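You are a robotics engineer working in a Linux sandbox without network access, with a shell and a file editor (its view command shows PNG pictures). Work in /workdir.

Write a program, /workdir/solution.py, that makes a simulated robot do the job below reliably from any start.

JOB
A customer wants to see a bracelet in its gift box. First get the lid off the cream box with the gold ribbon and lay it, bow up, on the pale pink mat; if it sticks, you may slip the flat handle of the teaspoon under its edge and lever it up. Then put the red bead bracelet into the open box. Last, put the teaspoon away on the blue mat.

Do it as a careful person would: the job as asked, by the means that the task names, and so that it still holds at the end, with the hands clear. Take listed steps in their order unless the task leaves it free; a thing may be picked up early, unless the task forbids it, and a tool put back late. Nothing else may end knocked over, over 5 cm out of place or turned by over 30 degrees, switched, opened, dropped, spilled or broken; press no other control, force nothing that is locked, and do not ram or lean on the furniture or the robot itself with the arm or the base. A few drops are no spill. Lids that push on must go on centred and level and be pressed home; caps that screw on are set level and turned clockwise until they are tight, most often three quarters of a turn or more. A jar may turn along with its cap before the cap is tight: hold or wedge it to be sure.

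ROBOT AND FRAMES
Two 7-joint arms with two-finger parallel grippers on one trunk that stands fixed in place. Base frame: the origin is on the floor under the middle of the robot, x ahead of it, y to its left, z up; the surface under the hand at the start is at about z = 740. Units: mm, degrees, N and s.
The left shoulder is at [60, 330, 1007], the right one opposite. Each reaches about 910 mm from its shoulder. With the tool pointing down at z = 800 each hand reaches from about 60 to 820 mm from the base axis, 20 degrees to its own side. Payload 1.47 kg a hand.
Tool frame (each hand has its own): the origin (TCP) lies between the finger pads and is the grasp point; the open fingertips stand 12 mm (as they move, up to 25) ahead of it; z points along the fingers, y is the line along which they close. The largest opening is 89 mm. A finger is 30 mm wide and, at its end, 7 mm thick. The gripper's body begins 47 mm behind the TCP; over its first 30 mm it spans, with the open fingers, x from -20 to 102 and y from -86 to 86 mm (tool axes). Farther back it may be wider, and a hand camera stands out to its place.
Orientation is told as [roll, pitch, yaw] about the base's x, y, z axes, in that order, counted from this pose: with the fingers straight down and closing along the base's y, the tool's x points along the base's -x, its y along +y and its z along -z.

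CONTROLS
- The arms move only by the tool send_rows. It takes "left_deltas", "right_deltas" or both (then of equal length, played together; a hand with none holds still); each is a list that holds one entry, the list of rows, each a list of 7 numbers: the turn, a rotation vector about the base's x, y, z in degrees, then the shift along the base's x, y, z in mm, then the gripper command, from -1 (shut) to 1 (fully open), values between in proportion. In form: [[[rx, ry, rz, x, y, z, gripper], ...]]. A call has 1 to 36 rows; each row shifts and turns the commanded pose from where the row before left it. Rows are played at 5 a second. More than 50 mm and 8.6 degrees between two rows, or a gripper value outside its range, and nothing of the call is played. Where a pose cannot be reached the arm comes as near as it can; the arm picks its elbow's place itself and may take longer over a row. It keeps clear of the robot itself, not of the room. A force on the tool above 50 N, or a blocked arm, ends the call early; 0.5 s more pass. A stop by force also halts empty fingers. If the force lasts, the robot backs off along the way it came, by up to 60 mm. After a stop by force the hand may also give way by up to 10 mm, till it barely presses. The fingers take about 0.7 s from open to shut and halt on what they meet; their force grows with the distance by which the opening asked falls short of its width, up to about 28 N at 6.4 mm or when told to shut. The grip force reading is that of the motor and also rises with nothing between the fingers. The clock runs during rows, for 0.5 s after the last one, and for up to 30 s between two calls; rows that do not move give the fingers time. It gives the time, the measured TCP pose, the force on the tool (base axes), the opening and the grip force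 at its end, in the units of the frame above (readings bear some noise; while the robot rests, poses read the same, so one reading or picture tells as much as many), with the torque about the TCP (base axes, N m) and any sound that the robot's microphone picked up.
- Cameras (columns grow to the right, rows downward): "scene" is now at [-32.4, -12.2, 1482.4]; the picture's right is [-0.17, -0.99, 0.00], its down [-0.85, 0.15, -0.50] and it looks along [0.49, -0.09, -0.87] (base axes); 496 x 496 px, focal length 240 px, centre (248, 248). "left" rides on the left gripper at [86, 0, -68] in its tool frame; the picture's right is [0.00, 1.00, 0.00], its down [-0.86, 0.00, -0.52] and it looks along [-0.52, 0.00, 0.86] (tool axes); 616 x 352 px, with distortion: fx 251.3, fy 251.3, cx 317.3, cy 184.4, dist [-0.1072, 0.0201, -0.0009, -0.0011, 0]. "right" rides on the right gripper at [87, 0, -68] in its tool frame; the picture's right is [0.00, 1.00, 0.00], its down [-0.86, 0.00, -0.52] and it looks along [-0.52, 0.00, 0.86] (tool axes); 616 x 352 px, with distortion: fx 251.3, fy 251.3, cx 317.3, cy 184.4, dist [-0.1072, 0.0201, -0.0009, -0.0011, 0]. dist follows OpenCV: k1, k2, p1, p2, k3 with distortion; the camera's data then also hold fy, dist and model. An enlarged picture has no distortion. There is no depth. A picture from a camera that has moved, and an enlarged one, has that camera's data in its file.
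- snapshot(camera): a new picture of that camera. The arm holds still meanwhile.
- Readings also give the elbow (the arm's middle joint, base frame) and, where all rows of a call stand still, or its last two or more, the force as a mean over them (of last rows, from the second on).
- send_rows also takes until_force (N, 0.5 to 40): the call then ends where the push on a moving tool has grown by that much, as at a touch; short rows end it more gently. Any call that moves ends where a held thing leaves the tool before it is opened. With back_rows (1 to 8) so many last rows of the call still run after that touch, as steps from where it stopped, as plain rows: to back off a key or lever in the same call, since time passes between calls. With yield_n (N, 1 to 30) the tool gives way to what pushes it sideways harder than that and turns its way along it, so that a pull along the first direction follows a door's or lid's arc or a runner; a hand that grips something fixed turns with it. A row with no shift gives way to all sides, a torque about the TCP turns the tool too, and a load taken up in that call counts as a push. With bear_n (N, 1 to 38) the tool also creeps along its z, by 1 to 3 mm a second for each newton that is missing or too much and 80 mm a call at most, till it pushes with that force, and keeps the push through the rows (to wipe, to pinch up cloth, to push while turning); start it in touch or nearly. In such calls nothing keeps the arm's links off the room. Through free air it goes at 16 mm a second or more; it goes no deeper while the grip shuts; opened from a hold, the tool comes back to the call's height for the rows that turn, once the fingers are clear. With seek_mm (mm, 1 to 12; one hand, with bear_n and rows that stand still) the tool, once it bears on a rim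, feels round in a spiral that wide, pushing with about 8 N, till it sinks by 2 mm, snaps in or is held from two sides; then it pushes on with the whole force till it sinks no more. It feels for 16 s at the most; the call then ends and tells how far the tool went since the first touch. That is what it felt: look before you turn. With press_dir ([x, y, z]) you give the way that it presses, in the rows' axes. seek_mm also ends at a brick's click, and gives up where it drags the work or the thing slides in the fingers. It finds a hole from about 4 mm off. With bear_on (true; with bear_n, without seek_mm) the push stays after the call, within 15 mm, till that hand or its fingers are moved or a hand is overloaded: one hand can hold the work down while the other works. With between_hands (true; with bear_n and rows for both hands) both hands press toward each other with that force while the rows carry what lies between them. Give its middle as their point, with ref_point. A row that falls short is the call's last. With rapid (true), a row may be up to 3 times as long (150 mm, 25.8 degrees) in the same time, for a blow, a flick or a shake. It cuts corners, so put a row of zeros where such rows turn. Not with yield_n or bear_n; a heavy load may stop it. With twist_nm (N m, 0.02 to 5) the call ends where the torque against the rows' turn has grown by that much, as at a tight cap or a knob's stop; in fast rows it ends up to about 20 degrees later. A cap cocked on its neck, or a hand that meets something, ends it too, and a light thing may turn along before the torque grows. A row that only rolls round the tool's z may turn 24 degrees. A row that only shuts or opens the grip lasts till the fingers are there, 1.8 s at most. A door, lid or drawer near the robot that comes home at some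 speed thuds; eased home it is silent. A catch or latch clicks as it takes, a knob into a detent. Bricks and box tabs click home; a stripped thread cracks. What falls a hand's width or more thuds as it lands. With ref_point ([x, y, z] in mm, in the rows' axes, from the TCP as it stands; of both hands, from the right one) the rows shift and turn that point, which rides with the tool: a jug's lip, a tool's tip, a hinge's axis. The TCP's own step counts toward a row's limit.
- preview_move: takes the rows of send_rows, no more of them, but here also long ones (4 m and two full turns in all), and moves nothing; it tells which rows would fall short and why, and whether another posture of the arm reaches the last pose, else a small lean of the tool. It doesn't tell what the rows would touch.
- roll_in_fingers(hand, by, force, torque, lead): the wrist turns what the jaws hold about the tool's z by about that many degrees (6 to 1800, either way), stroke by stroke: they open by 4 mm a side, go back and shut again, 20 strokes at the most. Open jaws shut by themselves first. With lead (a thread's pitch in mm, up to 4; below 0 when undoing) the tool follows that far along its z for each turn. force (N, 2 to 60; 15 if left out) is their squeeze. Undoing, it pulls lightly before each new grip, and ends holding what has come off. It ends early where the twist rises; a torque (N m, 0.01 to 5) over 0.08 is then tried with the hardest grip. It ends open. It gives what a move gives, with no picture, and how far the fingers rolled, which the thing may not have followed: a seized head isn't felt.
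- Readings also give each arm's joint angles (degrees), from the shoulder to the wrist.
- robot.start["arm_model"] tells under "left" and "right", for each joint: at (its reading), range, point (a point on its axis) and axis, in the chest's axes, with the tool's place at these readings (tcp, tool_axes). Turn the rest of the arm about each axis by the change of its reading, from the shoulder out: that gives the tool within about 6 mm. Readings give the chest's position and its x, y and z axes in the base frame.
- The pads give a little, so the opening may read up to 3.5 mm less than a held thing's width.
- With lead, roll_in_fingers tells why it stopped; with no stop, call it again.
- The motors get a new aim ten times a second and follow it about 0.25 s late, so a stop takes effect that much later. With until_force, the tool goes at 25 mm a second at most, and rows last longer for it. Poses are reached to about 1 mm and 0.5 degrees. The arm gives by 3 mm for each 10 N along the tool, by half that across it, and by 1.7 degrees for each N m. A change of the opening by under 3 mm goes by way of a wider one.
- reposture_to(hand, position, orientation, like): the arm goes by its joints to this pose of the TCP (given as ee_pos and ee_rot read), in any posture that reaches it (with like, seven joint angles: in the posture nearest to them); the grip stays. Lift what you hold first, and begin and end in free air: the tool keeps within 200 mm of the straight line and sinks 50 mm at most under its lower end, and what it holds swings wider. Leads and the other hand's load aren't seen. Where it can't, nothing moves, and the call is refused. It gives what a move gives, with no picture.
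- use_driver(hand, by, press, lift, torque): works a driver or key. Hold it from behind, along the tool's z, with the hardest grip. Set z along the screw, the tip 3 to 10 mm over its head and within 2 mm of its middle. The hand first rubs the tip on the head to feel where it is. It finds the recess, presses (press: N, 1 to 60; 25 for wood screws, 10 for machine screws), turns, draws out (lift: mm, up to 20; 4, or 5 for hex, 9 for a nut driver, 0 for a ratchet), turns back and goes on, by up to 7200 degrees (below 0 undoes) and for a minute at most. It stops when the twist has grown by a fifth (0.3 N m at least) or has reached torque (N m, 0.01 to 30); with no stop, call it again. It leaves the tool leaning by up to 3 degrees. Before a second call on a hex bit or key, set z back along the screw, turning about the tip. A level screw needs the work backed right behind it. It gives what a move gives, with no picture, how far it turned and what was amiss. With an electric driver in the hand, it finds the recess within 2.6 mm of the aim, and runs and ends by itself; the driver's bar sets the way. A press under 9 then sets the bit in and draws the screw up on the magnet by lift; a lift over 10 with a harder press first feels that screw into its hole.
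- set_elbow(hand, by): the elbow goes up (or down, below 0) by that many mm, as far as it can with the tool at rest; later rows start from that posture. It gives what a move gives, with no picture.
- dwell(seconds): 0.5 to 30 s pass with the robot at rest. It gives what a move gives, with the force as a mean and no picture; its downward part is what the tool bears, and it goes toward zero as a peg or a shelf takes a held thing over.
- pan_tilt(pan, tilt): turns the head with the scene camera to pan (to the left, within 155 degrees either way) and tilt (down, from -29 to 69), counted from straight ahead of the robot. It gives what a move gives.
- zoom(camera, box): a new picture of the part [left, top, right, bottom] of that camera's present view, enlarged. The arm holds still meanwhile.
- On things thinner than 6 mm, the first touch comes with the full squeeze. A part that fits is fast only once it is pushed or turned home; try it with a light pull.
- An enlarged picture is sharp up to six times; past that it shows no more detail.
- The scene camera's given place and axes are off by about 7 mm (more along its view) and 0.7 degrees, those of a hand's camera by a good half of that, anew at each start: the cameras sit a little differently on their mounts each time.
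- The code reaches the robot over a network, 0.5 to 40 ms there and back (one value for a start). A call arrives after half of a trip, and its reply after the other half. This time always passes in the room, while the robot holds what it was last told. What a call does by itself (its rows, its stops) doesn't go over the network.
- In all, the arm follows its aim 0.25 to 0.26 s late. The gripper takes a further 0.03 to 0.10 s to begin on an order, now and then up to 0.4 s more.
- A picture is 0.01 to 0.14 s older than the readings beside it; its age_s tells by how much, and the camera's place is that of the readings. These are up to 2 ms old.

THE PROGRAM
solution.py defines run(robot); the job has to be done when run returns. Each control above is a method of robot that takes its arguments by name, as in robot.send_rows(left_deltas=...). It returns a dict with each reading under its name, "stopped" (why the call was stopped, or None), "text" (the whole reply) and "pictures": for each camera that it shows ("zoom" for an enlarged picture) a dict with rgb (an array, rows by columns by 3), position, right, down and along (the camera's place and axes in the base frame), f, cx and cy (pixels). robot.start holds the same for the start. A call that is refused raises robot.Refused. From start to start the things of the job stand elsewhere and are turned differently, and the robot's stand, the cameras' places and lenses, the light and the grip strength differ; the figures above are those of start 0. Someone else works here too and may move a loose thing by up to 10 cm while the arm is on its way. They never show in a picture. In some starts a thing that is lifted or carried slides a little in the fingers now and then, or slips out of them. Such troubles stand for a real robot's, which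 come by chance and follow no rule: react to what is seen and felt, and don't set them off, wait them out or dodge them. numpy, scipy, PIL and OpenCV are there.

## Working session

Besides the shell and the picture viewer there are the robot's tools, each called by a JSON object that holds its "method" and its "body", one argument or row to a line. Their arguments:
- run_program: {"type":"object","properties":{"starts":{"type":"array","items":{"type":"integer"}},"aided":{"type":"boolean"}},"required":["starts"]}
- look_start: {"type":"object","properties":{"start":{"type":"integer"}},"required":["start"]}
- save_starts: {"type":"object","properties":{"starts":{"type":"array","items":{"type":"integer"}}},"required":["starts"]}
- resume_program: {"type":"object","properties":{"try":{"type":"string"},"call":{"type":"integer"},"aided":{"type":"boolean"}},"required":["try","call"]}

Start 0 reads:
t: 0.0
left_ee_pos: [423.8, 185.9, 1017.6]
left_ee_rot: [0.0, 0.0, 0.0]
left_force: [0.2, -0.3, 0.5]
left_moment: [-0.02, 0.02, 0.0]
left_grip_width: 88.5
left_grip_force: 0.0
left_joint angles: [38.7, -17.3, -15.1, 125.6, -4.7, 71.2, -154.2]
left_elbow: [35.6, 365.6, 1300.7]
right_ee_pos: [426.2, -180.3, 1013.5]
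right_ee_rot: [0.0, 0.0, 0.0]
right_force: [-0.1, 0.1, -0.3]
right_moment: [-0.01, -0.03, 0.01]
right_grip_width: 88.8
right_grip_force: 0.0
right_joint angles: [81.8, -26.7, -50.3, 124.7, -21.1, 74.2, -139.3]
right_elbow: [87.2, -438.6, 1286.4]
chest position: [0.4, -0.1, 1007.0]
chest axes: [[1.0, 0.0004, 0.0], [-0.0004, 1.0, 0.0], [0.0, 0.0, 1.0]]
head pan, tilt: [-9.9, 60.0]
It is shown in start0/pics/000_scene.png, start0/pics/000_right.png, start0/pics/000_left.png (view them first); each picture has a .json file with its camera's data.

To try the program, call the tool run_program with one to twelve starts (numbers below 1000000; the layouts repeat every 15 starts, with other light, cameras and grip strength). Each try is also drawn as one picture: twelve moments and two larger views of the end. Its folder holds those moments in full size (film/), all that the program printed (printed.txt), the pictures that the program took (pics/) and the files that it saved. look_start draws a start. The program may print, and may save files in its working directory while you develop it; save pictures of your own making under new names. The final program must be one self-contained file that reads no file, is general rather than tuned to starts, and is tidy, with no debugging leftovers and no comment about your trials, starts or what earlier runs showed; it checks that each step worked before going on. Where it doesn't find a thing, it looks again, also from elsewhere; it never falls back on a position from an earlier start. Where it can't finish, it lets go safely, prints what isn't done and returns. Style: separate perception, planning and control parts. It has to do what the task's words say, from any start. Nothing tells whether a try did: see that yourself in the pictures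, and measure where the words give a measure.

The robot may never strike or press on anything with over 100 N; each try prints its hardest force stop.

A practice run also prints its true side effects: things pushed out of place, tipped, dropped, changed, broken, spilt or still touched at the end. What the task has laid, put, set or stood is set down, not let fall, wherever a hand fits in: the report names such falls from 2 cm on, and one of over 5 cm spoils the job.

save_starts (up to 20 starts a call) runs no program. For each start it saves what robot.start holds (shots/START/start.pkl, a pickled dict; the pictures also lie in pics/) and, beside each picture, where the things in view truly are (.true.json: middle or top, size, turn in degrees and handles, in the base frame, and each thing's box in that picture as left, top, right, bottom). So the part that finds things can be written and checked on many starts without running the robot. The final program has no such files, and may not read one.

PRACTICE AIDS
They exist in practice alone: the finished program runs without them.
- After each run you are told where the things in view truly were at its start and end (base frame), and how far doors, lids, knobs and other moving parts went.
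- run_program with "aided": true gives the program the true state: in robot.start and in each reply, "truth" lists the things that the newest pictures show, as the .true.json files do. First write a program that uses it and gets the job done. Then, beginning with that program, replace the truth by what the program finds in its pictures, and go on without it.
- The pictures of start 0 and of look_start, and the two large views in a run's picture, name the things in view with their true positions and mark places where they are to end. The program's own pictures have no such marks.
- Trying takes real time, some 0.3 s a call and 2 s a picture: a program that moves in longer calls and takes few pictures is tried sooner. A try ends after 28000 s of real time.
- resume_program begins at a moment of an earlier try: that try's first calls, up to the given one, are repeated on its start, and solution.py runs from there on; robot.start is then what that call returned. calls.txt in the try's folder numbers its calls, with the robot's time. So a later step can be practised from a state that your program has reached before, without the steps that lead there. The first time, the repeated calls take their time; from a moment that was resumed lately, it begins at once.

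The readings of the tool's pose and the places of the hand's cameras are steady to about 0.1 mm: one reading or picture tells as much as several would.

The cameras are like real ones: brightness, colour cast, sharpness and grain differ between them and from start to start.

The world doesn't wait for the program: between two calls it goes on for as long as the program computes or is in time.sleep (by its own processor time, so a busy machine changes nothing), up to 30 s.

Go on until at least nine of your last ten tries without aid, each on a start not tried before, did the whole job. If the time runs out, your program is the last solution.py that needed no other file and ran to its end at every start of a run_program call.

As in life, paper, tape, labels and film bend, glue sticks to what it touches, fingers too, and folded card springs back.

```bash
cd /workdir; ls -laR . | head -50; cat start0/pics/*.json
```

```text
.:
total 16
drwxr-xr-x  4 agent agent 4096 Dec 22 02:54 .
drwxr-xr-x 22 root  root  4096 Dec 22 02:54 ..
drwxr-xr-x  2 agent agent 4096 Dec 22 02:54 pics
drwxr-xr-x  3 agent agent 4096 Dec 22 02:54 start0

./pics:
total 8
drwxr-xr-x 2 agent agent 4096 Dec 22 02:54 .
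drwxr-xr-x 4 agent agent 4096 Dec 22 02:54 ..

./start0:
total 12
drwxr-xr-x 3 agent agent 4096 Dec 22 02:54 .
drwxr-xr-x 4 agent agent 4096 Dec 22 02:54 ..
drwxr-xr-x 2 agent agent 4096 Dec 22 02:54 pics

./start0/pics:
total 980
drwxr-xr-x 2 agent agent   4096 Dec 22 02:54 .
drwxr-xr-x 3 agent agent   4096 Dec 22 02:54 ..
-rw-r--r-- 1 agent agent    274 Jan  1  1970 000_left.json
-rw-r--r-- 1 agent agent 318897 Jan  1  1970 000_left.png
-rw-r--r-- 1 agent agent    274 Jan  1  1970 000_right.json
-rw-r--r-- 1 agent agent 305969 Jan  1  1970 000_right.png
-rw-r--r-- 1 agent agent    196 Jan  1  1970 000_scene.json
-rw-r--r-- 1 agent agent 353459 Jan  1  1970 000_scene.png
{"position": [336.4, 185.6, 1085.7], "right": [-0.0017, 1.0, -0.0003], "down": [0.8562, 0.0015, 0.5168], "along": [0.5168, 0.0006, -0.8562], "f": 251.3, "cx": 317.3, "cy": 184.4, "fy": 251.3, "dist": [-0.1072, 0.0201, -0.0009, -0.0011, 0], "model": "radial", "age_s": 0.038}{"position": [339.4, -180.1, 1080.3], "right": [-0.0017, 1.0, -0.0006], "down": [0.8561, 0.0018, 0.5167], "along": [0.5167, 0.0005, -0.8561], "f": 251.3, "cx": 317.3, "cy": 184.4, "fy": 251.3, "dist": [-0.1072, 0.0201, -0.0009, -0.0011, 0], "model": "radial", "age_s": 0.03}{"position": [-32.4, -12.2, 1482.4], "right": [-0.171, -0.9853, 0.0], "down": [-0.8535, 0.1482, -0.4996], "along": [0.4922, -0.0854, -0.8663], "f": 239.7, "cx": 248.0, "cy": 248.0, "age_s": 0.019}
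```

View /workdir/start0/pics/000_scene.png

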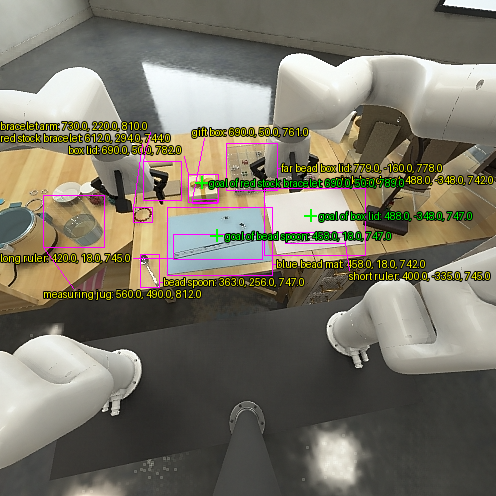

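View /workdir/start0/pics/000_right.png

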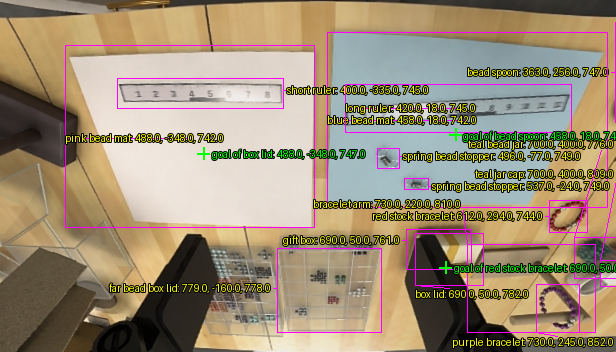

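View /workdir/start0/pics/000_left.png

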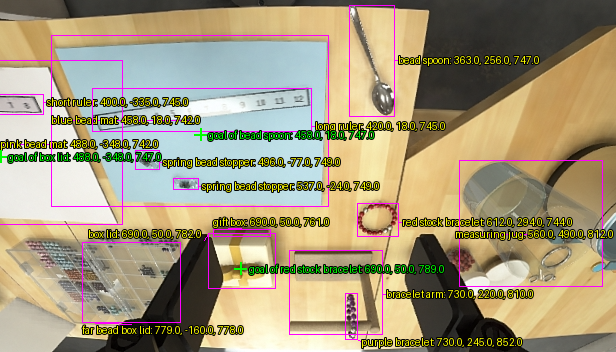

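{"method": "save_starts", "body": {
  "starts": [0,1,2,3,4,5,6,7,8,9,10,11,12,13,14]
}}

```text
shots/0: start.pkl, pics/000_scene.true.json, pics/000_right.true.json, pics/000_left.true.json
shots/1: start.pkl, pics/000_scene.true.json, pics/000_right.true.json, pics/000_left.true.json
shots/2: start.pkl, pics/000_scene.true.json, pics/000_right.true.json, pics/000_left.true.json
shots/3: start.pkl, pics/000_scene.true.json, pics/000_right.true.json, pics/000_left.true.json
shots/4: start.pkl, pics/000_scene.true.json, pics/000_right.true.json, pics/000_left.true.json
shots/5: start.pkl, pics/000_scene.true.json, pics/000_right.true.json, pics/000_left.true.json
shots/6: start.pkl, pics/000_scene.true.json, pics/000_right.true.json, pics/000_left.true.json
shots/7: start.pkl, pics/000_scene.true.json, pics/000_right.true.json, pics/000_left.true.json
shots/8: start.pkl, pics/000_scene.true.json, pics/000_right.true.json, pics/000_left.true.json
shots/9: start.pkl, pics/000_scene.true.json, pics/000_right.true.json, pics/000_left.true.json
shots/10: start.pkl, pics/000_scene.true.json, pics/000_right.true.json, pics/000_left.true.json
shots/11: start.pkl, pics/000_scene.true.json, pics/000_right.true.json, pics/000_left.true.json
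shots/12: start.pkl, pics/000_scene.true.json, pics/000_right.true.json, pics/000_left.true.json
shots/13: start.pkl, pics/000_scene.true.json, pics/000_right.true.json, pics/000_left.true.json
shots/14: start.pkl, pics/000_scene.true.json, pics/000_right.true.json, pics/000_left.true.json
```

{"method": "look_start", "body": {
  "start": 1
}}

```text
t: 0.0
left_ee_pos: [463.9, 264.8, 1014.6]
left_ee_rot: [0.0, -0.1, 0.1]
left_force: [0.6, -0.2, 0.7]
left_moment: [0.0, -0.02, 0.01]
left_grip_width: 88.8
left_grip_force: 0.1
left_joint angles: [84.1, -33.2, -60.9, 121.3, -29.3, 78.0, -145.6]
left_elbow: [91.7, 470.8, 1264.0]
right_ee_pos: [433.9, -160.7, 996.8]
right_ee_rot: [0.0, 0.0, 0.0]
right_force: [-0.3, 0.9, -0.1]
right_moment: [0.04, 0.0, -0.02]
right_grip_width: 88.6
right_grip_force: 0.1
right_joint angles: [83.2, -21.4, -52.0, 124.5, -17.8, 69.9, -140.6]
right_elbow: [92.5, -411.6, 1292.0]
chest position: [-0.1, -0.1, 1007.0]
chest axes: [[1.0, 0.0004, 0.0], [-0.0004, 1.0, 0.0], [0.0, 0.0, 1.0]]
head pan, tilt: [-6.8, 55.7]
pictures: runs/002_start1/pics/000_scene.png, runs/002_start1/pics/000_right.png, runs/002_start1/pics/000_left.png
```

```bash
cd /workdir; cat shots/0/pics/000_scene.true.json; echo; python3 -c "
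import pickle
d=pickle.load(open('shots/0/start.pkl','rb'))
for k,v in d.items():
    if k=='pictures':
        for c,p in v.items(): print(c,{kk:(vv.shape if kk=='rgb' else vv) for kk,vv in p.items()})
    else: print(k,v)
"; nproc; free -g; python3 -V; pip list 2>/dev/null
```

```text
{"time_s": 0.0, "things": [{"name": "box lid", "centre": [690.0, 50.0, 782.0], "size": [109.0, 109.0, 52.0], "yaw": 90.0, "tilt": 0, "foot_top_z": [756.0, 808.0], "box": [188, 174, 218, 202]}, {"name": "pink bead mat", "centre": [488.0, -348.0, 742.0], "size": [325.0, 275.0, 4.0], "yaw": 89.0, "tilt": 0, "foot_top_z": [740.0, 744.0], "box": [264, 188, 365, 255]}, {"name": "red stock bracelet", "centre": [612.0, 294.0, 744.0], "size": [78.0, 78.0, 13.0], "yaw": 85.0, "tilt": 0, "foot_top_z": [738.0, 751.0], "box": [133, 207, 152, 222]}, {"name": "gift box", "centre": [690.0, 50.0, 761.0], "size": [101.0, 101.0, 42.0], "yaw": 90.0, "tilt": 0, "foot_top_z": [740.0, 782.0], "box": [192, 199, 217, 203]}, {"name": "bead spoon", "centre": [363.0, 256.0, 747.0], "size": [140.0, 29.0, 14.0], "yaw": 24.0, "tilt": 0, "foot_top_z": [740.0, 754.0], "handles": [[345.0, 248.0, 747.0]], "box": [140, 254, 159, 287]}, {"name": "blue bead mat", "centre": [458.0, 18.0, 742.0], "size": [360.0, 245.0, 4.0], "yaw": 89.0, "tilt": 0, "foot_top_z": [740.0, 744.0], "box": [167, 207, 272, 275]}, {"name": "spring bead stopper", "centre": [496.0, -77.0, 749.0], "size": [36.0, 16.0, 10.0], "yaw": 45.0, "tilt": 0, "foot_top_z": [744.0, 754.0]}, {"name": "short ruler", "centre": [400.0, -335.0, 745.0], "size": [222.0, 24.0, 2.0], "yaw": 88.0, "tilt": 0, "foot_top_z": [744.0, 746.0], "box": [285, 232, 345, 243]}, {"name": "long ruler", "centre": [420.0, 18.0, 745.0], "size": [319.0, 24.0, 2.0], "yaw": 95.0, "tilt": 0, "foot_top_z":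 [744.0, 746.0], "box": [173, 234, 262, 259]}, {"name": "spring bead stopper", "centre": [537.0, -24.0, 749.0], "size": [36.0, 16.0, 10.0], "yaw": 80.0, "tilt": 0, "foot_top_z": [744.0, 754.0]}, {"name": "purple bracelet", "centre": [730.0, 245.0, 852.0], "size": [9.0, 76.0, 74.0], "yaw": 90.0, "tilt": 0, "foot_top_z": [815.0, 889.0]}, {"name": "measuring jug", "centre": [560.0, 490.0, 812.0], "size": [173.0, 120.0, 145.0], "yaw": 30.0, "tilt": 0, "foot_top_z": [740.0, 885.0], "handles": [[629.0, 530.0, 820.0]], "box": [43, 195, 104, 247]}, {"name": "bracelet arm", "centre": [730.0, 220.0, 810.0], "size": [150.0, 80.0, 140.0], "yaw": 90.0, "tilt": 0, "foot_top_z": [740.0, 880.0], "box": [143, 161, 181, 200]}, {"name": "teal jar cap", "centre": [700.0, 400.0, 809.0], "size": [57.0, 57.0, 11.0], "yaw": 90.0, "tilt": 0, "foot_top_z": [804.0, 815.0]}, {"name": "far bead box lid", "centre": [779.0, -160.0, 778.0], "handles": [[849.0, -249.0, 776.0]], "moves": "turns", "axis": [-1.0, 0.0, 0.0], "pivot": [779.0, -72.0, 777.0], "now": -0.0, "shut_open": [0.0, 115.0], "box": [226, 143, 277, 190]}, {"name": "teal bead jar", "centre": [700.0, 400.0, 776.0], "size": [56.0, 56.0, 72.0], "yaw": 90.0, "tilt": 0, "foot_top_z": [740.0, 812.0]}]}
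stopped None
text t: 0.0
left_ee_pos: [423.8, 185.9, 1017.6]
left_ee_rot: [0.0, 0.0, 0.0]
left_force: [0.2, -0.3, 0.5]
left_moment: [-0.02, 0.02, 0.0]
left_grip_width: 88.5
left_grip_force: 0.0
left_joint angles: [38.7, -17.3, -15.1, 125.6, -4.7, 71.2, -154.2]
left_elbow: [35.6, 365.6, 1300.7]
right_ee_pos: [426.2, -180.3, 1013.5]
right_ee_rot: [0.0, 0.0, 0.0]
right_force: [-0.1, 0.1, -0.3]
right_moment: [-0.01, -0.03, 0.01]
right_grip_width: 88.8
right_grip_force: 0.0
right_joint angles: [81.8, -26.7, -50.3, 124.7, -21.1, 74.2, -139.3]
right_elbow: [87.2, -438.6, 1286.4]
chest position: [0.4, -0.1, 1007.0]
chest axes: [[1.0, 0.0004, 0.0], [-0.0004, 1.0, 0.0], [0.0, 0.0, 1.0]]
head pan, tilt: [-9.9, 60.0]
t 0.0
left_ee_pos [423.8, 185.9, 1017.6]
left_ee_rot [0.0, 0.0, 0.0]
left_force [0.2, -0.3, 0.5]
left_moment [-0.02, 0.02, 0.0]
left_grip_width 88.5
left_grip_force 0.0
left_joint angles [38.7, -17.3, -15.1, 125.6, -4.7, 71.2, -154.2]
left_elbow [35.6, 365.6, 1300.7]
right_ee_pos [426.2, -180.3, 1013.5]
right_ee_rot [0.0, 0.0, 0.0]
right_force [-0.1, 0.1, -0.3]
right_moment [-0.01, -0.03, 0.01]
right_grip_width 88.8
right_grip_force 0.0
right_joint angles [81.8, -26.7, -50.3, 124.7, -21.1, 74.2, -139.3]
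right_elbow [87.2, -438.6, 1286.4]
chest position [0.4, -0.1, 1007.0]
chest axes [[1.0, 0.0004, 0.0], [-0.0004, 1.0, 0.0], [0.0, 0.0, 1.0]]
head pan, tilt [-9.9, 60.0]
scene {'position': array([ -32.4,  -12.2, 1482.4]), 'right': array([-0.171 , -0.9853,  0.    ]), 'down': array([-0.8535,  0.1482, -0.4996]), 'along': array([ 0.4922, -0.0854, -0.8663]), 'f': 239.7, 'cx': 248.0, 'cy': 248.0, 'age_s': 0.019, 'rgb': (496, 496, 3)}
right {'position': array([ 339.4, -180.1, 1080.3]), 'right': array([-1.7e-03,  1.0e+00, -6.0e-04]), 'down': array([0.8561, 0.0018, 0.5167]), 'along': array([ 5.167e-01,  5.000e-04, -8.561e-01]), 'f': 251.3, 'cx': 317.3, 'cy': 184.4, 'fy': 251.3, 'dist': array([-0.1072,  0.0201, -0.0009, -0.0011,  0.    ]), 'model': 'radial', 'age_s': 0.03, 'rgb': (352, 616, 3)}
left {'position': array([ 336.4,  185.6, 1085.7]), 'right': array([-1.7e-03,  1.0e+00, -3.0e-04]), 'down': array([0.8562, 0.0015, 0.5168]), 'along': array([ 5.168e-01,  6.000e-04, -8.562e-01]), 'f': 251.3, 'cx': 317.3, 'cy': 184.4, 'fy': 251.3, 'dist': array([-0.1072,  0.0201, -0.0009, -0.0011,  0.    ]), 'model': 'radial', 'age_s': 0.038, 'rgb': (352, 616, 3)}
arm_model {'left': {'at': [38.69, -17.29, -15.09, 125.63, -4.69, 71.17, -154.2], 'range': [[-175.0, 175.0], [-116.0, 118.0], [-175.0, 175.0], [-3.0, 181.0], [-175.0, 175.0], [-95.0, 178.0], [-175.0, 175.0]], 'point': [[60.0, 330.0, 0.0], [60.0, 330.0, 0.0], [-8.0, 384.4, 279.8], [38.3, 364.9, 294.8], [355.5, 218.8, 257.3], [355.5, 218.8, 257.3], [423.9, 185.7, 160.3]], 'axis': [[0.0, 0.0, -1.0], [0.6251, 0.7805, 0.0], [0.232, -0.1858, -0.9548], [0.4096, 0.909, -0.0774], [-0.8523, 0.4115, 0.3229], [0.4348, 0.9005, 0.0], [0.0001, 0.0, 1.0]], 'slides': [False, False, False, False, False, False, False], 'tcp': [423.9, 185.7, 10.5], 'tool_axes':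 [[-1.0, -0.0005, 0.0001], [-0.0005, 1.0, 0.0], [-0.0001, 0.0, -1.0]]}, 'right': {'at': [81.84, -26.71, -50.34, 124.65, -21.09, 74.22, -139.33], 'range': [[-175.0, 175.0], [-116.0, 118.0], [-175.0, 175.0], [-3.0, 181.0], [-175.0, 175.0], [-95.0, 178.0], [-175.0, 175.0]], 'point': [[60.0, -330.0, 0.0], [60.0, -330.0, 0.0], [41.3, -460.4, 261.7], [85.6, -436.5, 276.8], [368.5, -229.9, 253.3], [368.5, -229.9, 253.3], [426.2, -180.3, 156.3]], 'axis': [[0.0, 0.0, 1.0], [-0.9899, 0.1419, 0.0], [-0.0638, -0.445, 0.8933], [-0.5343, 0.7712, 0.346], [0.7296, 0.6275, -0.2719], [-0.6521, 0.7582, -0.0002], [0.0002, -0.0001, -1.0]], 'slides': [False, False, False, False, False, False, False], 'tcp': [426.2, -180.4, 6.5], 'tool_axes': [[-1.0, -0.0005, -0.0002], [-0.0005, 1.0, -0.0001], [0.0002, -0.0001, -1.0]]}}
2
               total        used        free      shared  buff/cache   available
Mem:               3           0           3           0           0           3
Swap:              0           0           0
Python 3.13.15
```

```bash
cd /workdir; python3 -c "
import json,pickle
for s in range(15):
    T={}
    for c in ['scene','left','right']:
        for t in json.load(open(f'shots/{s}/pics/000_{c}.true.json'))['things']:
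            T[t['name']+(str(t.get('centre')) if 'stopper' in t['name'] else '')]=t
    d=pickle.load(open(f'shots/{s}/start.pkl','rb'))
    print('==',s,d['head pan, tilt'],d['left_ee_pos'],d['right_ee_pos'],d['pictures']['scene']['position'],d['pictures']['scene']['f'])
    for n,t in sorted(T.items()):
        print('   ',t['name'],t['centre'],t.get('size'),t.get('yaw'),t.get('tilt'),t.get('foot_top_z'),t.get('handles',''))
" > layouts.txt; head -90 layouts.txt; python3 -c "
import numpy,scipy,cv2,PIL; print(numpy.__version__,scipy.__version__,cv2.__version__)
import matplotlib"
```

```text
== 0 [-9.9, 60.0] [423.8, 185.9, 1017.6] [426.2, -180.3, 1013.5] [ -32.4  -12.2 1482.4] 239.7
    bead spoon [363.0, 256.0, 747.0] [140.0, 29.0, 14.0] 24.0 0 [740.0, 754.0] [[345.0, 248.0, 747.0]]
    blue bead mat [458.0, 18.0, 742.0] [360.0, 245.0, 4.0] 89.0 0 [740.0, 744.0] 
    box lid [690.0, 50.0, 782.0] [109.0, 109.0, 52.0] 90.0 0 [756.0, 808.0] 
    bracelet arm [730.0, 220.0, 810.0] [150.0, 80.0, 140.0] 90.0 0 [740.0, 880.0] 
    far bead box lid [779.0, -160.0, 778.0] None None None None [[849.0, -249.0, 776.0]]
    gift box [690.0, 50.0, 761.0] [101.0, 101.0, 42.0] 90.0 0 [740.0, 782.0] 
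    long ruler [420.0, 18.0, 745.0] [319.0, 24.0, 2.0] 95.0 0 [744.0, 746.0] 
    measuring jug [560.0, 490.0, 812.0] [173.0, 120.0, 145.0] 30.0 0 [740.0, 885.0] [[629.0, 530.0, 820.0]]
    pink bead mat [488.0, -348.0, 742.0] [325.0, 275.0, 4.0] 89.0 0 [740.0, 744.0] 
    purple bracelet [730.0, 245.0, 852.0] [9.0, 76.0, 74.0] 90.0 0 [815.0, 889.0] 
    red stock bracelet [612.0, 294.0, 744.0] [78.0, 78.0, 13.0] 85.0 0 [738.0, 751.0] 
    short ruler [400.0, -335.0, 745.0] [222.0, 24.0, 2.0] 88.0 0 [744.0, 746.0] 
    spring bead stopper [496.0, -77.0, 749.0] [36.0, 16.0, 10.0] 45.0 0 [744.0, 754.0] 
    spring bead stopper [537.0, -24.0, 749.0] [36.0, 16.0, 10.0] 80.0 0 [744.0, 754.0] 
    teal bead jar [700.0, 400.0, 776.0] [56.0, 56.0, 72.0] 90.0 0 [740.0, 812.0] 
    teal jar cap [700.0, 400.0, 809.0] [57.0, 57.0, 11.0] 90.0 0 [804.0, 815.0] 
== 1 [-6.8, 55.7] [463.9, 264.8, 1014.6] [433.9, -160.7, 996.8] [ -26.6   -8.9 1487.9] 190.2
    bead spoon [270.0, 277.0, 747.0] [140.0, 29.0, 14.0] 7.0 0 [740.0, 754.0] [[251.0, 275.0, 747.0]]
    blue bead mat [358.0, 18.0, 742.0] [360.0, 245.0, 4.0] 89.0 0 [740.0, 744.0] 
    box lid [590.0, 50.0, 782.0] [109.0, 109.0, 52.0] 90.0 0 [756.0, 808.0] 
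    bracelet arm [630.0, 220.0, 810.0] [150.0, 80.0, 140.0] 90.0 0 [740.0, 880.0] 
    coral jar cap [615.0, 475.0, 809.0] [57.0, 57.0, 11.0] 90.0 0 [804.0, 815.0] 
    far bead box lid [679.0, -160.0, 778.0] None None None None [[749.0, -249.0, 776.0]]
    gift box [590.0, 50.0, 761.0] [101.0, 101.0, 42.0] 90.0 0 [740.0, 782.0] 
    long ruler [320.0, 18.0, 745.0] [319.0, 24.0, 2.0] 95.0 0 [744.0, 746.0] 
    measuring jug [460.0, 490.0, 812.0] [173.0, 120.0, 145.0] 30.0 0 [740.0, 885.0] [[529.0, 530.0, 820.0]]
    pink bead mat [388.0, -348.0, 742.0] [325.0, 275.0, 4.0] 89.0 0 [740.0, 744.0] 
    purple bracelet [630.0, 245.0, 852.0] [9.0, 76.0, 74.0] 90.0 0 [815.0, 889.0] 
    red stock bracelet [453.0, 275.0, 744.0] [78.0, 78.0, 13.0] -56.0 0 [738.0, 751.0] 
    spring bead stopper [396.0, -77.0, 749.0] [36.0, 16.0, 10.0] 45.0 0 [744.0, 754.0] 
    spring bead stopper [437.0, -24.0, 749.0] [36.0, 16.0, 10.0] 80.0 0 [744.0, 754.0] 
    teal bead jar [600.0, 400.0, 776.0] [56.0, 56.0, 72.0] 90.0 0 [740.0, 812.0] 
    teal jar cap [600.0, 400.0, 809.0] [57.0, 57.0, 11.0] 90.0 0 [804.0, 815.0] 
== 2 [-6.1, 41.8] [424.7, 184.4, 1009.3] [417.8, -199.0, 1049.0] [ -12.6   -9.6 1508.3] 198.5
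    bead spoon [466.0, 212.0, 747.0] [140.0, 29.0, 14.0] 23.0 0 [740.0, 754.0] [[448.0, 205.0, 747.0]]
    blue bead mat [558.0, -32.0, 742.0] [360.0, 245.0, 4.0] 89.0 0 [740.0, 744.0] 
    box lid [790.0, 0.0, 782.0] [109.0, 109.0, 52.0] 90.0 0 [756.0, 808.0] 
    gift box [790.0, 0.0, 761.0] [101.0, 101.0, 42.0] 90.0 0 [740.0, 782.0] 
    long ruler [520.0, -31.0, 745.0] [319.0, 24.0, 2.0] 95.0 0 [744.0, 746.0] 
    measuring jug [660.0, 440.0, 812.0] [173.0, 120.0, 145.0] 30.0 0 [740.0, 885.0] [[729.0, 480.0, 820.0]]
    pink bead mat [588.0, -398.0, 742.0] [325.0, 275.0, 4.0] 89.0 0 [740.0, 744.0] 
    purple bracelet [830.0, 195.0, 852.0] [9.0, 76.0, 74.0] 90.0 0 [815.0, 889.0] 
    red stock bracelet [605.0, 228.0, 744.0] [78.0, 78.0, 13.0] -107.0 0 [738.0, 751.0] 
    short ruler [500.0, -385.0, 745.0] [222.0, 24.0, 2.0] 88.0 0 [744.0, 746.0] 
    spring bead stopper [596.0, -127.0, 749.0] [36.0, 16.0, 10.0] 45.0 0 [744.0, 754.0] 
    spring bead stopper [637.0, -74.0, 749.0] [36.0, 16.0, 10.0] 80.0 0 [744.0, 754.0] 
== 3 [-5.9, 52.8] [423.6, 186.4, 1051.7] [438.3, -149.0, 1029.8] [ -23.2   -8.2 1491.9] 194.7
    bead spoon [476.0, 260.0, 747.0] [140.0, 29.0, 14.0] 29.0 0 [740.0, 754.0] [[459.0, 251.0, 747.0]]
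    blue bead mat [558.0, 18.0, 742.0] [360.0, 245.0, 4.0] 89.0 0 [740.0, 744.0] 
    box lid [790.0, 50.0, 782.0] [109.0, 109.0, 52.0] 90.0 0 [756.0, 808.0] 
    gift box [790.0, 50.0, 761.0] [101.0, 101.0, 42.0] 90.0 0 [740.0, 782.0] 
    long ruler [520.0, 19.0, 745.0] [319.0, 24.0, 2.0] 95.0 0 [744.0, 746.0] 
    measuring jug [660.0, 490.0, 812.0] [173.0, 120.0, 145.0] 30.0 0 [740.0, 885.0] [[729.0, 530.0, 820.0]]
    pink bead mat [588.0, -348.0, 742.0] [325.0, 275.0, 4.0] 89.0 0 [740.0, 744.0] 
    red stock bracelet [716.0, 266.0, 744.0] [78.0, 78.0, 13.0] -22.0 0 [738.0, 751.0] 
    short ruler [500.0, -335.0, 745.0] [222.0, 24.0, 2.0] 88.0 0 [744.0, 746.0] 
    spring bead stopper [596.0, -77.0, 749.0] [36.0, 16.0, 10.0] 45.0 0 [744.0, 754.0] 
    spring bead stopper [637.0, -24.0, 749.0] [36.0, 16.0, 10.0] 80.0 0 [744.0, 754.0] 
== 4 [-10.2, 53.5] [357.0, 160.5, 1091.3] [372.5, -120.9, 1093.9] [ -24.8  -13.9 1491. ] 189.5
    bead spoon [430.0, 291.0, 747.0] [140.0, 29.0, 14.0] 10.0 0 [740.0, 754.0] [[411.0, 288.0, 747.0]]
    blue bead mat [508.0, 18.0, 742.0] [360.0, 245.0, 4.0] 89.0 0 [740.0, 744.0] 
    box lid [740.0, 50.0, 782.0] [109.0, 109.0, 52.0] 90.0 0 [756.0, 808.0] 
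    gift box [740.0, 50.0, 761.0] [101.0, 101.0, 42.0] 90.0 0 [740.0, 782.0] 
    long ruler [470.0, 18.0, 745.0] [319.0, 24.0, 2.0] 95.0 0 [744.0, 746.0] 
    pink bead mat [538.0, -348.0, 742.0] [325.0, 275.0, 4.0] 89.0 0 [740.0, 744.0] 
    red stock bracelet [659.0, 259.0, 744.0] [78.0, 78.0, 13.0] -85.0 0 [738.0, 751.0] 
    short ruler [450.0, -335.0, 745.0] [222.0, 24.0, 2.0] 88.0 0 [744.0, 746.0] 
    spring bead stopper [546.0, -77.0, 749.0] [36.0, 16.0, 10.0] 45.0 0 [744.0, 754.0] 
    spring bead stopper [587.0, -24.0, 749.0] [36.0, 16.0, 10.0] 80.0 0 [744.0, 754.0] 
== 5 [-14.9, 53.8] [412.2, 210.8, 1069.9] [446.9, -119.8, 1003.5] [ -26.5  -20.  1490.5] 185.3
    bead spoon [503.0, 260.0, 747.0] [140.0, 29.0, 14.0] -178.0 0 [740.0, 754.0] [[522.0, 261.0, 747.0]]
    blue bead mat [558.0, 18.0, 742.0] [360.0, 245.0, 4.0] 89.0 0 [740.0, 744.0] 
    box lid [790.0, 50.0, 782.0] [109.0, 109.0, 52.0] 90.0 0 [756.0, 808.0] 
    gift box [790.0, 50.0, 761.0] [101.0, 101.0, 42.0] 90.0 0 [740.0, 782.0] 
    long ruler [520.0, 18.0, 745.0] [319.0, 24.0, 2.0] 95.0 0 [744.0, 746.0] 
    measuring jug [660.0, 490.0, 812.0] [173.0, 120.0, 145.0] 30.0 0 [740.0, 885.0] [[730.0, 530.0, 820.0]]
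    pink bead mat [588.0, -348.0, 742.0] [325.0, 275.0, 4.0] 88.0 0 [740.0, 744.0] 
    red stock bracelet [632.0, 258.0, 744.0] [78.0, 78.0, 13.0] 6.0 0 [738.0, 751.0] 
    short ruler [500.0, -336.0, 745.0] [222.0, 24.0, 2.0] 88.0 0 [744.0, 746.0] 
    spring bead stopper [596.0, -77.0, 749.0] [36.0, 16.0, 10.0] 45.0 0 [744.0, 754.0] 
    spring bead stopper [637.0, -24.0, 749.0] [36.0, 16.0, 10.0] 80.0 0 [744.0, 754.0] 
== 6 [-6.1, 41.0] [402.6, 228.6, 1102.7] [495.2, -97.3, 1046.7] [ -12.1   -9.7 1509.5] 242.3
    bead spoon [505.0, 307.0, 747.0] [140.0, 29.0, 14.0] -160.0 0 [740.0, 754.0] [[523.0, 314.0, 747.0]]
    blue bead mat [558.0, 68.0, 742.0] [360.0, 245.0, 4.0] 89.0 0 [740.0, 744.0] 
    box lid [790.0, 100.0, 782.0] [109.0, 109.0, 52.0] 90.0 0 [756.0, 808.0] 
    gift box [790.0, 100.0, 761.0] [101.0, 101.0, 42.0] 90.0 0 [740.0, 782.0] 
    long ruler [520.0, 69.0, 745.0] [319.0, 24.0, 2.0] 95.0 0 [744.0, 746.0] 
    pink bead mat [588.0, -298.0, 742.0] [325.0, 275.0, 4.0] 89.0 0 [740.0, 744.0] 
    red stock bracelet [680.0, 310.0, 744.0] [78.0, 78.0, 13.0] 90.0 0 [738.0, 751.0] 
2.3.5 1.16.1 4.12.0Traceback (most recent call last):
  File "<string>", line 3, in <module>
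    import matplotlib
ModuleNotFoundError: No module named 'matplotlib'
```

```bash
cd /workdir; python3 -c "
import pickle,numpy as np,cv2
ims=[]
for s in range(15):
    d=pickle.load(open(f'shots/{s}/start.pkl','rb'))
    im=d['pictures']['scene']['rgb'][60:340].copy()
    cv2.putText(im,str(s),(5,25),0,0.9,(255,0,0),2)
    ims.append(im)
M=np.vstack([np.hstack(ims[i*3:i*3+3]) for i in range(5)])
cv2.imwrite('pics/all_scene.png',M[:,:,::-1])
"
```

```text
(no output)
```

View /workdir/pics/all_scene.png

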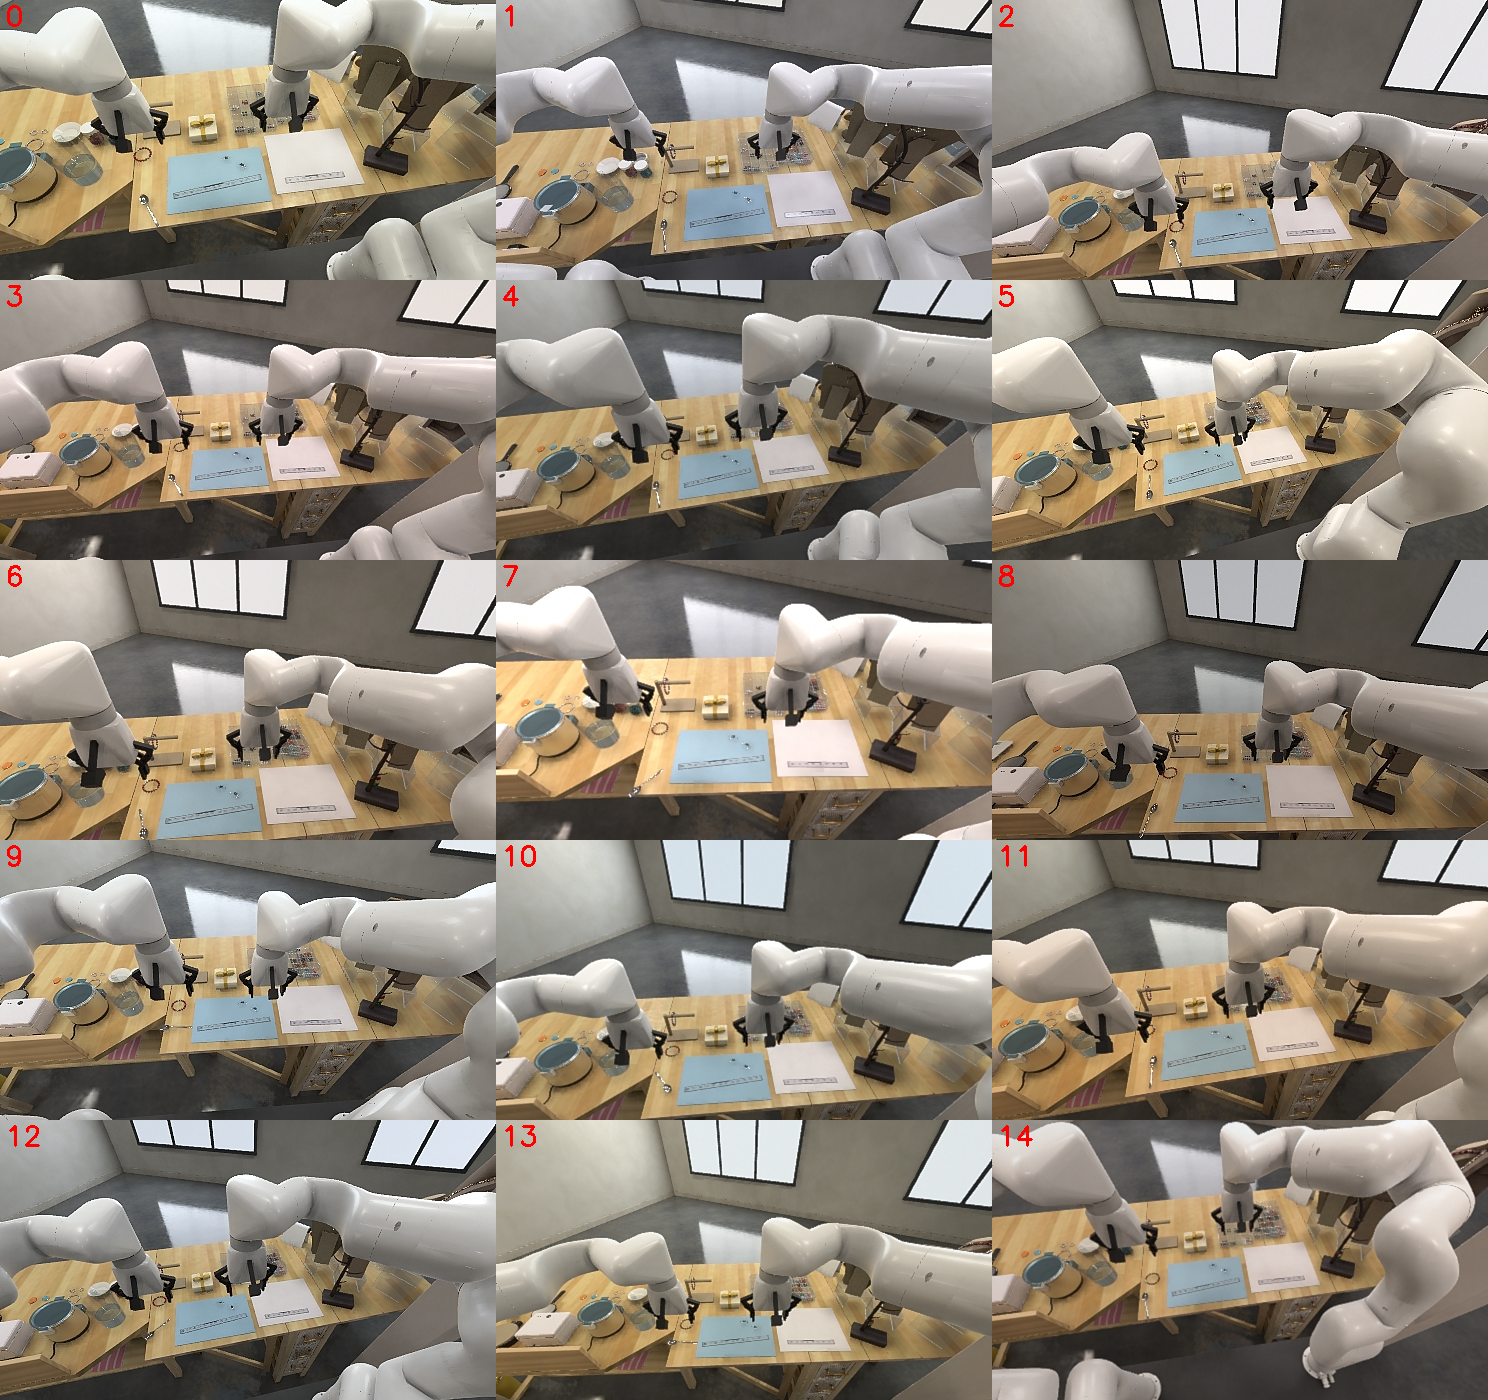

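```bash
cd /workdir; grep -E "==|spoon|box lid \[|red stock|blue bead|pink" layouts.txt | grep -v far | cut -c1-120
cat > solution.py <<'EOF'
import numpy as np, pickle, cv2
def run(robot):
    s=robot.start
    print([k for k in s.keys()])
    print([m for m in dir(robot) if not m.startswith('_')])
    p=s['pictures']['scene']
    def proj(p,X):
        d=np.array(X)-p['position']
        return p['cx']+p['f']*d@p['right']/(d@p['along']), p['cy']+p['f']*d@p['down']/(d@p['along'])
    for X,w in (([690,50,770],42),([612,294,744],42),([363,256,747],42)):
        u,v=proj(p,X)
        r=robot.zoom(camera='scene',box=[int(u-w),int(v-w),int(u+w),int(v+w)])
        print(r['text'])
        print({k:(v.shape if k=='rgb' else v) for k,v in r['pictures']['zoom'].items()})
    # go to look
    cur=np.array(s['left_ee_pos'])
    d=np.array([600,50,900])-cur
    n=8
    r=robot.send_rows(left_deltas=[[[0,0,0,*(d/n),1]]*n])
    print(r['text']); print(r.keys(), r['pictures'].keys())
    r=robot.snapshot(camera='left')
    p=r['pictures']['left']
    u,v=proj(p,[690,50,770])
    r=robot.zoom(camera='left',box=[int(u-100),int(v-80),int(u+100),int(v+80)])
    print({k:(v.shape if k=='rgb' else v) for k,v in r['pictures']['zoom'].items()})
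    d=np.array([-100,0,-90]);n=4
    r=robot.send_rows(left_deltas=[[[0,-30/n,0,*(d/n),1]]*n])
    print(r['text'])
    r=robot.snapshot(camera='left')
    p=r['pictures']['left']
    u,v=proj(p,[690,50,770])
    r=robot.zoom(camera='left',box=[int(u-100),int(v-80),int(u+100),int(v+80)])
    print(r.get('truth'))
EOF
```

```text
== 0 [-9.9, 60.0] [423.8, 185.9, 1017.6] [426.2, -180.3, 1013.5] [ -32.4  -12.2 1482.4] 239.7
    bead spoon [363.0, 256.0, 747.0] [140.0, 29.0, 14.0] 24.0 0 [740.0, 754.0] [[345.0, 248.0, 747.0]]
    blue bead mat [458.0, 18.0, 742.0] [360.0, 245.0, 4.0] 89.0 0 [740.0, 744.0] 
    box lid [690.0, 50.0, 782.0] [109.0, 109.0, 52.0] 90.0 0 [756.0, 808.0] 
    pink bead mat [488.0, -348.0, 742.0] [325.0, 275.0, 4.0] 89.0 0 [740.0, 744.0] 
    red stock bracelet [612.0, 294.0, 744.0] [78.0, 78.0, 13.0] 85.0 0 [738.0, 751.0] 
== 1 [-6.8, 55.7] [463.9, 264.8, 1014.6] [433.9, -160.7, 996.8] [ -26.6   -8.9 1487.9] 190.2
    bead spoon [270.0, 277.0, 747.0] [140.0, 29.0, 14.0] 7.0 0 [740.0, 754.0] [[251.0, 275.0, 747.0]]
    blue bead mat [358.0, 18.0, 742.0] [360.0, 245.0, 4.0] 89.0 0 [740.0, 744.0] 
    box lid [590.0, 50.0, 782.0] [109.0, 109.0, 52.0] 90.0 0 [756.0, 808.0] 
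    pink bead mat [388.0, -348.0, 742.0] [325.0, 275.0, 4.0] 89.0 0 [740.0, 744.0] 
    red stock bracelet [453.0, 275.0, 744.0] [78.0, 78.0, 13.0] -56.0 0 [738.0, 751.0] 
== 2 [-6.1, 41.8] [424.7, 184.4, 1009.3] [417.8, -199.0, 1049.0] [ -12.6   -9.6 1508.3] 198.5
    bead spoon [466.0, 212.0, 747.0] [140.0, 29.0, 14.0] 23.0 0 [740.0, 754.0] [[448.0, 205.0, 747.0]]
    blue bead mat [558.0, -32.0, 742.0] [360.0, 245.0, 4.0] 89.0 0 [740.0, 744.0] 
    box lid [790.0, 0.0, 782.0] [109.0, 109.0, 52.0] 90.0 0 [756.0, 808.0] 
    pink bead mat [588.0, -398.0, 742.0] [325.0, 275.0, 4.0] 89.0 0 [740.0, 744.0] 
    red stock bracelet [605.0, 228.0, 744.0] [78.0, 78.0, 13.0] -107.0 0 [738.0, 751.0] 
== 3 [-5.9, 52.8] [423.6, 186.4, 1051.7] [438.3, -149.0, 1029.8] [ -23.2   -8.2 1491.9] 194.7
    bead spoon [476.0, 260.0, 747.0] [140.0, 29.0, 14.0] 29.0 0 [740.0, 754.0] [[459.0, 251.0, 747.0]]
    blue bead mat [558.0, 18.0, 742.0] [360.0, 245.0, 4.0] 89.0 0 [740.0, 744.0] 
    box lid [790.0, 50.0, 782.0] [109.0, 109.0, 52.0] 90.0 0 [756.0, 808.0] 
    pink bead mat [588.0, -348.0, 742.0] [325.0, 275.0, 4.0] 89.0 0 [740.0, 744.0] 
    red stock bracelet [716.0, 266.0, 744.0] [78.0, 78.0, 13.0] -22.0 0 [738.0, 751.0] 
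== 4 [-10.2, 53.5] [357.0, 160.5, 1091.3] [372.5, -120.9, 1093.9] [ -24.8  -13.9 1491. ] 189.5
    bead spoon [430.0, 291.0, 747.0] [140.0, 29.0, 14.0] 10.0 0 [740.0, 754.0] [[411.0, 288.0, 747.0]]
    blue bead mat [508.0, 18.0, 742.0] [360.0, 245.0, 4.0] 89.0 0 [740.0, 744.0] 
    box lid [740.0, 50.0, 782.0] [109.0, 109.0, 52.0] 90.0 0 [756.0, 808.0] 
    pink bead mat [538.0, -348.0, 742.0] [325.0, 275.0, 4.0] 89.0 0 [740.0, 744.0] 
    red stock bracelet [659.0, 259.0, 744.0] [78.0, 78.0, 13.0] -85.0 0 [738.0, 751.0] 
== 5 [-14.9, 53.8] [412.2, 210.8, 1069.9] [446.9, -119.8, 1003.5] [ -26.5  -20.  1490.5] 185.3
    bead spoon [503.0, 260.0, 747.0] [140.0, 29.0, 14.0] -178.0 0 [740.0, 754.0] [[522.0, 261.0, 747.0]]
    blue bead mat [558.0, 18.0, 742.0] [360.0, 245.0, 4.0] 89.0 0 [740.0, 744.0] 
    box lid [790.0, 50.0, 782.0] [109.0, 109.0, 52.0] 90.0 0 [756.0, 808.0] 
    pink bead mat [588.0, -348.0, 742.0] [325.0, 275.0, 4.0] 88.0 0 [740.0, 744.0] 
    red stock bracelet [632.0, 258.0, 744.0] [78.0, 78.0, 13.0] 6.0 0 [738.0, 751.0] 
== 6 [-6.1, 41.0] [402.6, 228.6, 1102.7] [495.2, -97.3, 1046.7] [ -12.1   -9.7 1509.5] 242.3
    bead spoon [505.0, 307.0, 747.0] [140.0, 29.0, 14.0] -160.0 0 [740.0, 754.0] [[523.0, 314.0, 747.0]]
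    blue bead mat [558.0, 68.0, 742.0] [360.0, 245.0, 4.0] 89.0 0 [740.0, 744.0] 
    box lid [790.0, 100.0, 782.0] [109.0, 109.0, 52.0] 90.0 0 [756.0, 808.0] 
    pink bead mat [588.0, -298.0, 742.0] [325.0, 275.0, 4.0] 89.0 0 [740.0, 744.0] 
    red stock bracelet [680.0, 310.0, 744.0] [78.0, 78.0, 13.0] 90.0 0 [738.0, 751.0] 
== 7 [-1.7, 54.1] [448.3, 287.9, 1041.4] [446.9, -120.4, 1006.5] [ -24.2   -2.4 1490.1] 240.0
    bead spoon [394.0, 329.0, 747.0] [140.0, 29.0, 14.0] 140.0 0 [740.0, 754.0] [[409.0, 317.0, 747.0]]
    blue bead mat [508.0, 68.0, 742.0] [360.0, 245.0, 4.0] 89.0 0 [740.0, 744.0] 
    box lid [740.0, 100.0, 782.0] [109.0, 109.0, 52.0] 90.0 0 [756.0, 808.0] 
    pink bead mat [538.0, -298.0, 742.0] [325.0, 275.0, 4.0] 88.0 0 [740.0, 744.0] 
    red stock bracelet [645.0, 329.0, 744.0] [78.0, 78.0, 13.0] 101.0 0 [738.0, 751.0] 
== 8 [-0.8, 43.0] [381.4, 262.1, 1063.1] [451.2, -103.4, 1042.1] [-1.3200e+01 -1.2000e+00  1.5063e+03] 206.8
    bead spoon [400.0, 350.0, 747.0] [140.0, 29.0, 14.0] -10.0 0 [740.0, 754.0] [[381.0, 353.0, 747.0]]
    blue bead mat [508.0, 68.0, 742.0] [360.0, 245.0, 4.0] 89.0 0 [740.0, 744.0] 
    box lid [740.0, 100.0, 782.0] [109.0, 109.0, 52.0] 90.0 0 [756.0, 808.0] 
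    pink bead mat [538.0, -298.0, 742.0] [325.0, 275.0, 4.0] 88.0 0 [740.0, 744.0] 
    red stock bracelet [639.0, 322.0, 744.0] [78.0, 78.0, 13.0] -81.0 0 [738.0, 751.0] 
== 9 [-4.1, 54.5] [425.9, 180.5, 1050.7] [452.0, -98.8, 1001.0] [ -24.8   -5.5 1489.6] 212.0
    bead spoon [520.0, 270.0, 747.0] [140.0, 29.0, 14.0] 90.0 0 [740.0, 754.0] [[520.0, 251.0, 747.0]]
    blue bead mat [558.0, 18.0, 742.0] [360.0, 245.0, 4.0] 89.0 0 [740.0, 744.0] 
    box lid [790.0, 50.0, 782.0] [109.0, 109.0, 52.0] 90.0 0 [756.0, 808.0] 
    pink bead mat [588.0, -348.0, 742.0] [325.0, 275.0, 4.0] 88.0 0 [740.0, 744.0] 
    red stock bracelet [647.0, 272.0, 744.0] [78.0, 78.0, 13.0] 36.0 0 [738.0, 751.0] 
== 10 [-5.2, 41.7] [446.9, 243.5, 1023.8] [449.1, -111.1, 1050.6] [ -12.5   -8.1 1508.3] 220.1
    bead spoon [552.0, 272.0, 747.0] [140.0, 29.0, 14.0] -143.0 0 [740.0, 754.0] [[567.0, 284.0, 747.0]]
    blue bead mat [558.0, 18.0, 742.0] [360.0, 245.0, 4.0] 89.0 0 [740.0, 744.0] 
    box lid [790.0, 50.0, 782.0] [109.0, 109.0, 52.0] 90.0 0 [756.0, 808.0] 
    pink bead mat [588.0, -348.0, 742.0] [325.0, 275.0, 4.0] 88.0 0 [740.0, 744.0] 
    red stock bracelet [724.0, 258.0, 744.0] [78.0, 78.0, 13.0] -96.0 0 [738.0, 751.0] 
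== 11 [-10.6, 48.0] [410.3, 214.0, 1030.9] [449.1, -111.7, 1042.6] [ -19.2  -15.5 1498.7] 221.5
    bead spoon [486.0, 234.0, 747.0] [140.0, 29.0, 14.0] -4.0 0 [740.0, 754.0] [[467.0, 235.0, 747.0]]
    blue bead mat [558.0, 18.0, 742.0] [360.0, 245.0, 4.0] 89.0 0 [740.0, 744.0] 
    box lid [790.0, 50.0, 782.0] [109.0, 109.0, 52.0] 90.0 0 [756.0, 808.0] 
    pink bead mat [588.0, -348.0, 742.0] [325.0, 275.0, 4.0] 88.0 0 [740.0, 744.0] 
    red stock bracelet [707.0, 272.0, 744.0] [78.0, 78.0, 13.0] -25.0 0 [738.0, 751.0] 
== 12 [-12.3, 50.7] [427.3, 177.2, 1055.0] [377.1, -105.6, 1092.6] [ -22.4  -17.4 1494.8] 194.3
    bead spoon [546.0, 274.0, 747.0] [140.0, 29.0, 14.0] 134.0 0 [740.0, 754.0] [[560.0, 260.0, 747.0]]
    blue bead mat [558.0, 18.0, 742.0] [360.0, 245.0, 4.0] 89.0 0 [740.0, 744.0] 
    box lid [790.0, 50.0, 782.0] [109.0, 109.0, 52.0] 90.0 0 [756.0, 808.0] 
    pink bead mat [588.0, -348.0, 742.0] [325.0, 275.0, 4.0] 88.0 0 [740.0, 744.0] 
    red stock bracelet [720.0, 280.0, 744.0] [78.0, 78.0, 13.0] -109.0 0 [738.0, 751.0] 
== 13 [-2.8, 44.8] [414.9, 205.4, 1028.7] [380.8, -91.6, 1069.8] [ -14.8   -4.3 1503.6] 193.8
    bead spoon [520.0, 270.0, 747.0] [140.0, 29.0, 14.0] 90.0 0 [740.0, 754.0] [[520.0, 251.0, 747.0]]
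    blue bead mat [558.0, 18.0, 742.0] [360.0, 245.0, 4.0] 89.0 0 [740.0, 744.0] 
    box lid [790.0, 50.0, 782.0] [109.0, 109.0, 52.0] 90.0 0 [756.0, 808.0] 
    pink bead mat [588.0, -348.0, 742.0] [325.0, 275.0, 4.0] 88.0 0 [740.0, 744.0] 
    red stock bracelet [635.0, 271.0, 744.0] [78.0, 78.0, 13.0] -76.0 0 [738.0, 751.0] 
== 14 [-9.4, 62.7] [403.3, 227.4, 1067.0] [520.1, -87.5, 1009.2] [ -34.   -11.3 1475.9] 192.2
    bead spoon [413.0, 338.0, 747.0] [140.0, 29.0, 14.0] 7.0 0 [740.0, 754.0] [[394.0, 336.0, 747.0]]
    blue bead mat [508.0, 68.0, 742.0] [360.0, 245.0, 4.0] 89.0 0 [740.0, 744.0] 
    box lid [740.0, 100.0, 782.0] [109.0, 109.0, 52.0] 90.0 0 [756.0, 808.0] 
    pink bead mat [538.0, -298.0, 742.0] [325.0, 275.0, 4.0] 89.0 0 [740.0, 744.0] 
    red stock bracelet [557.0, 317.0, 744.0] [78.0, 78.0, 13.0] 147.0 0 [738.0, 751.0] 
```

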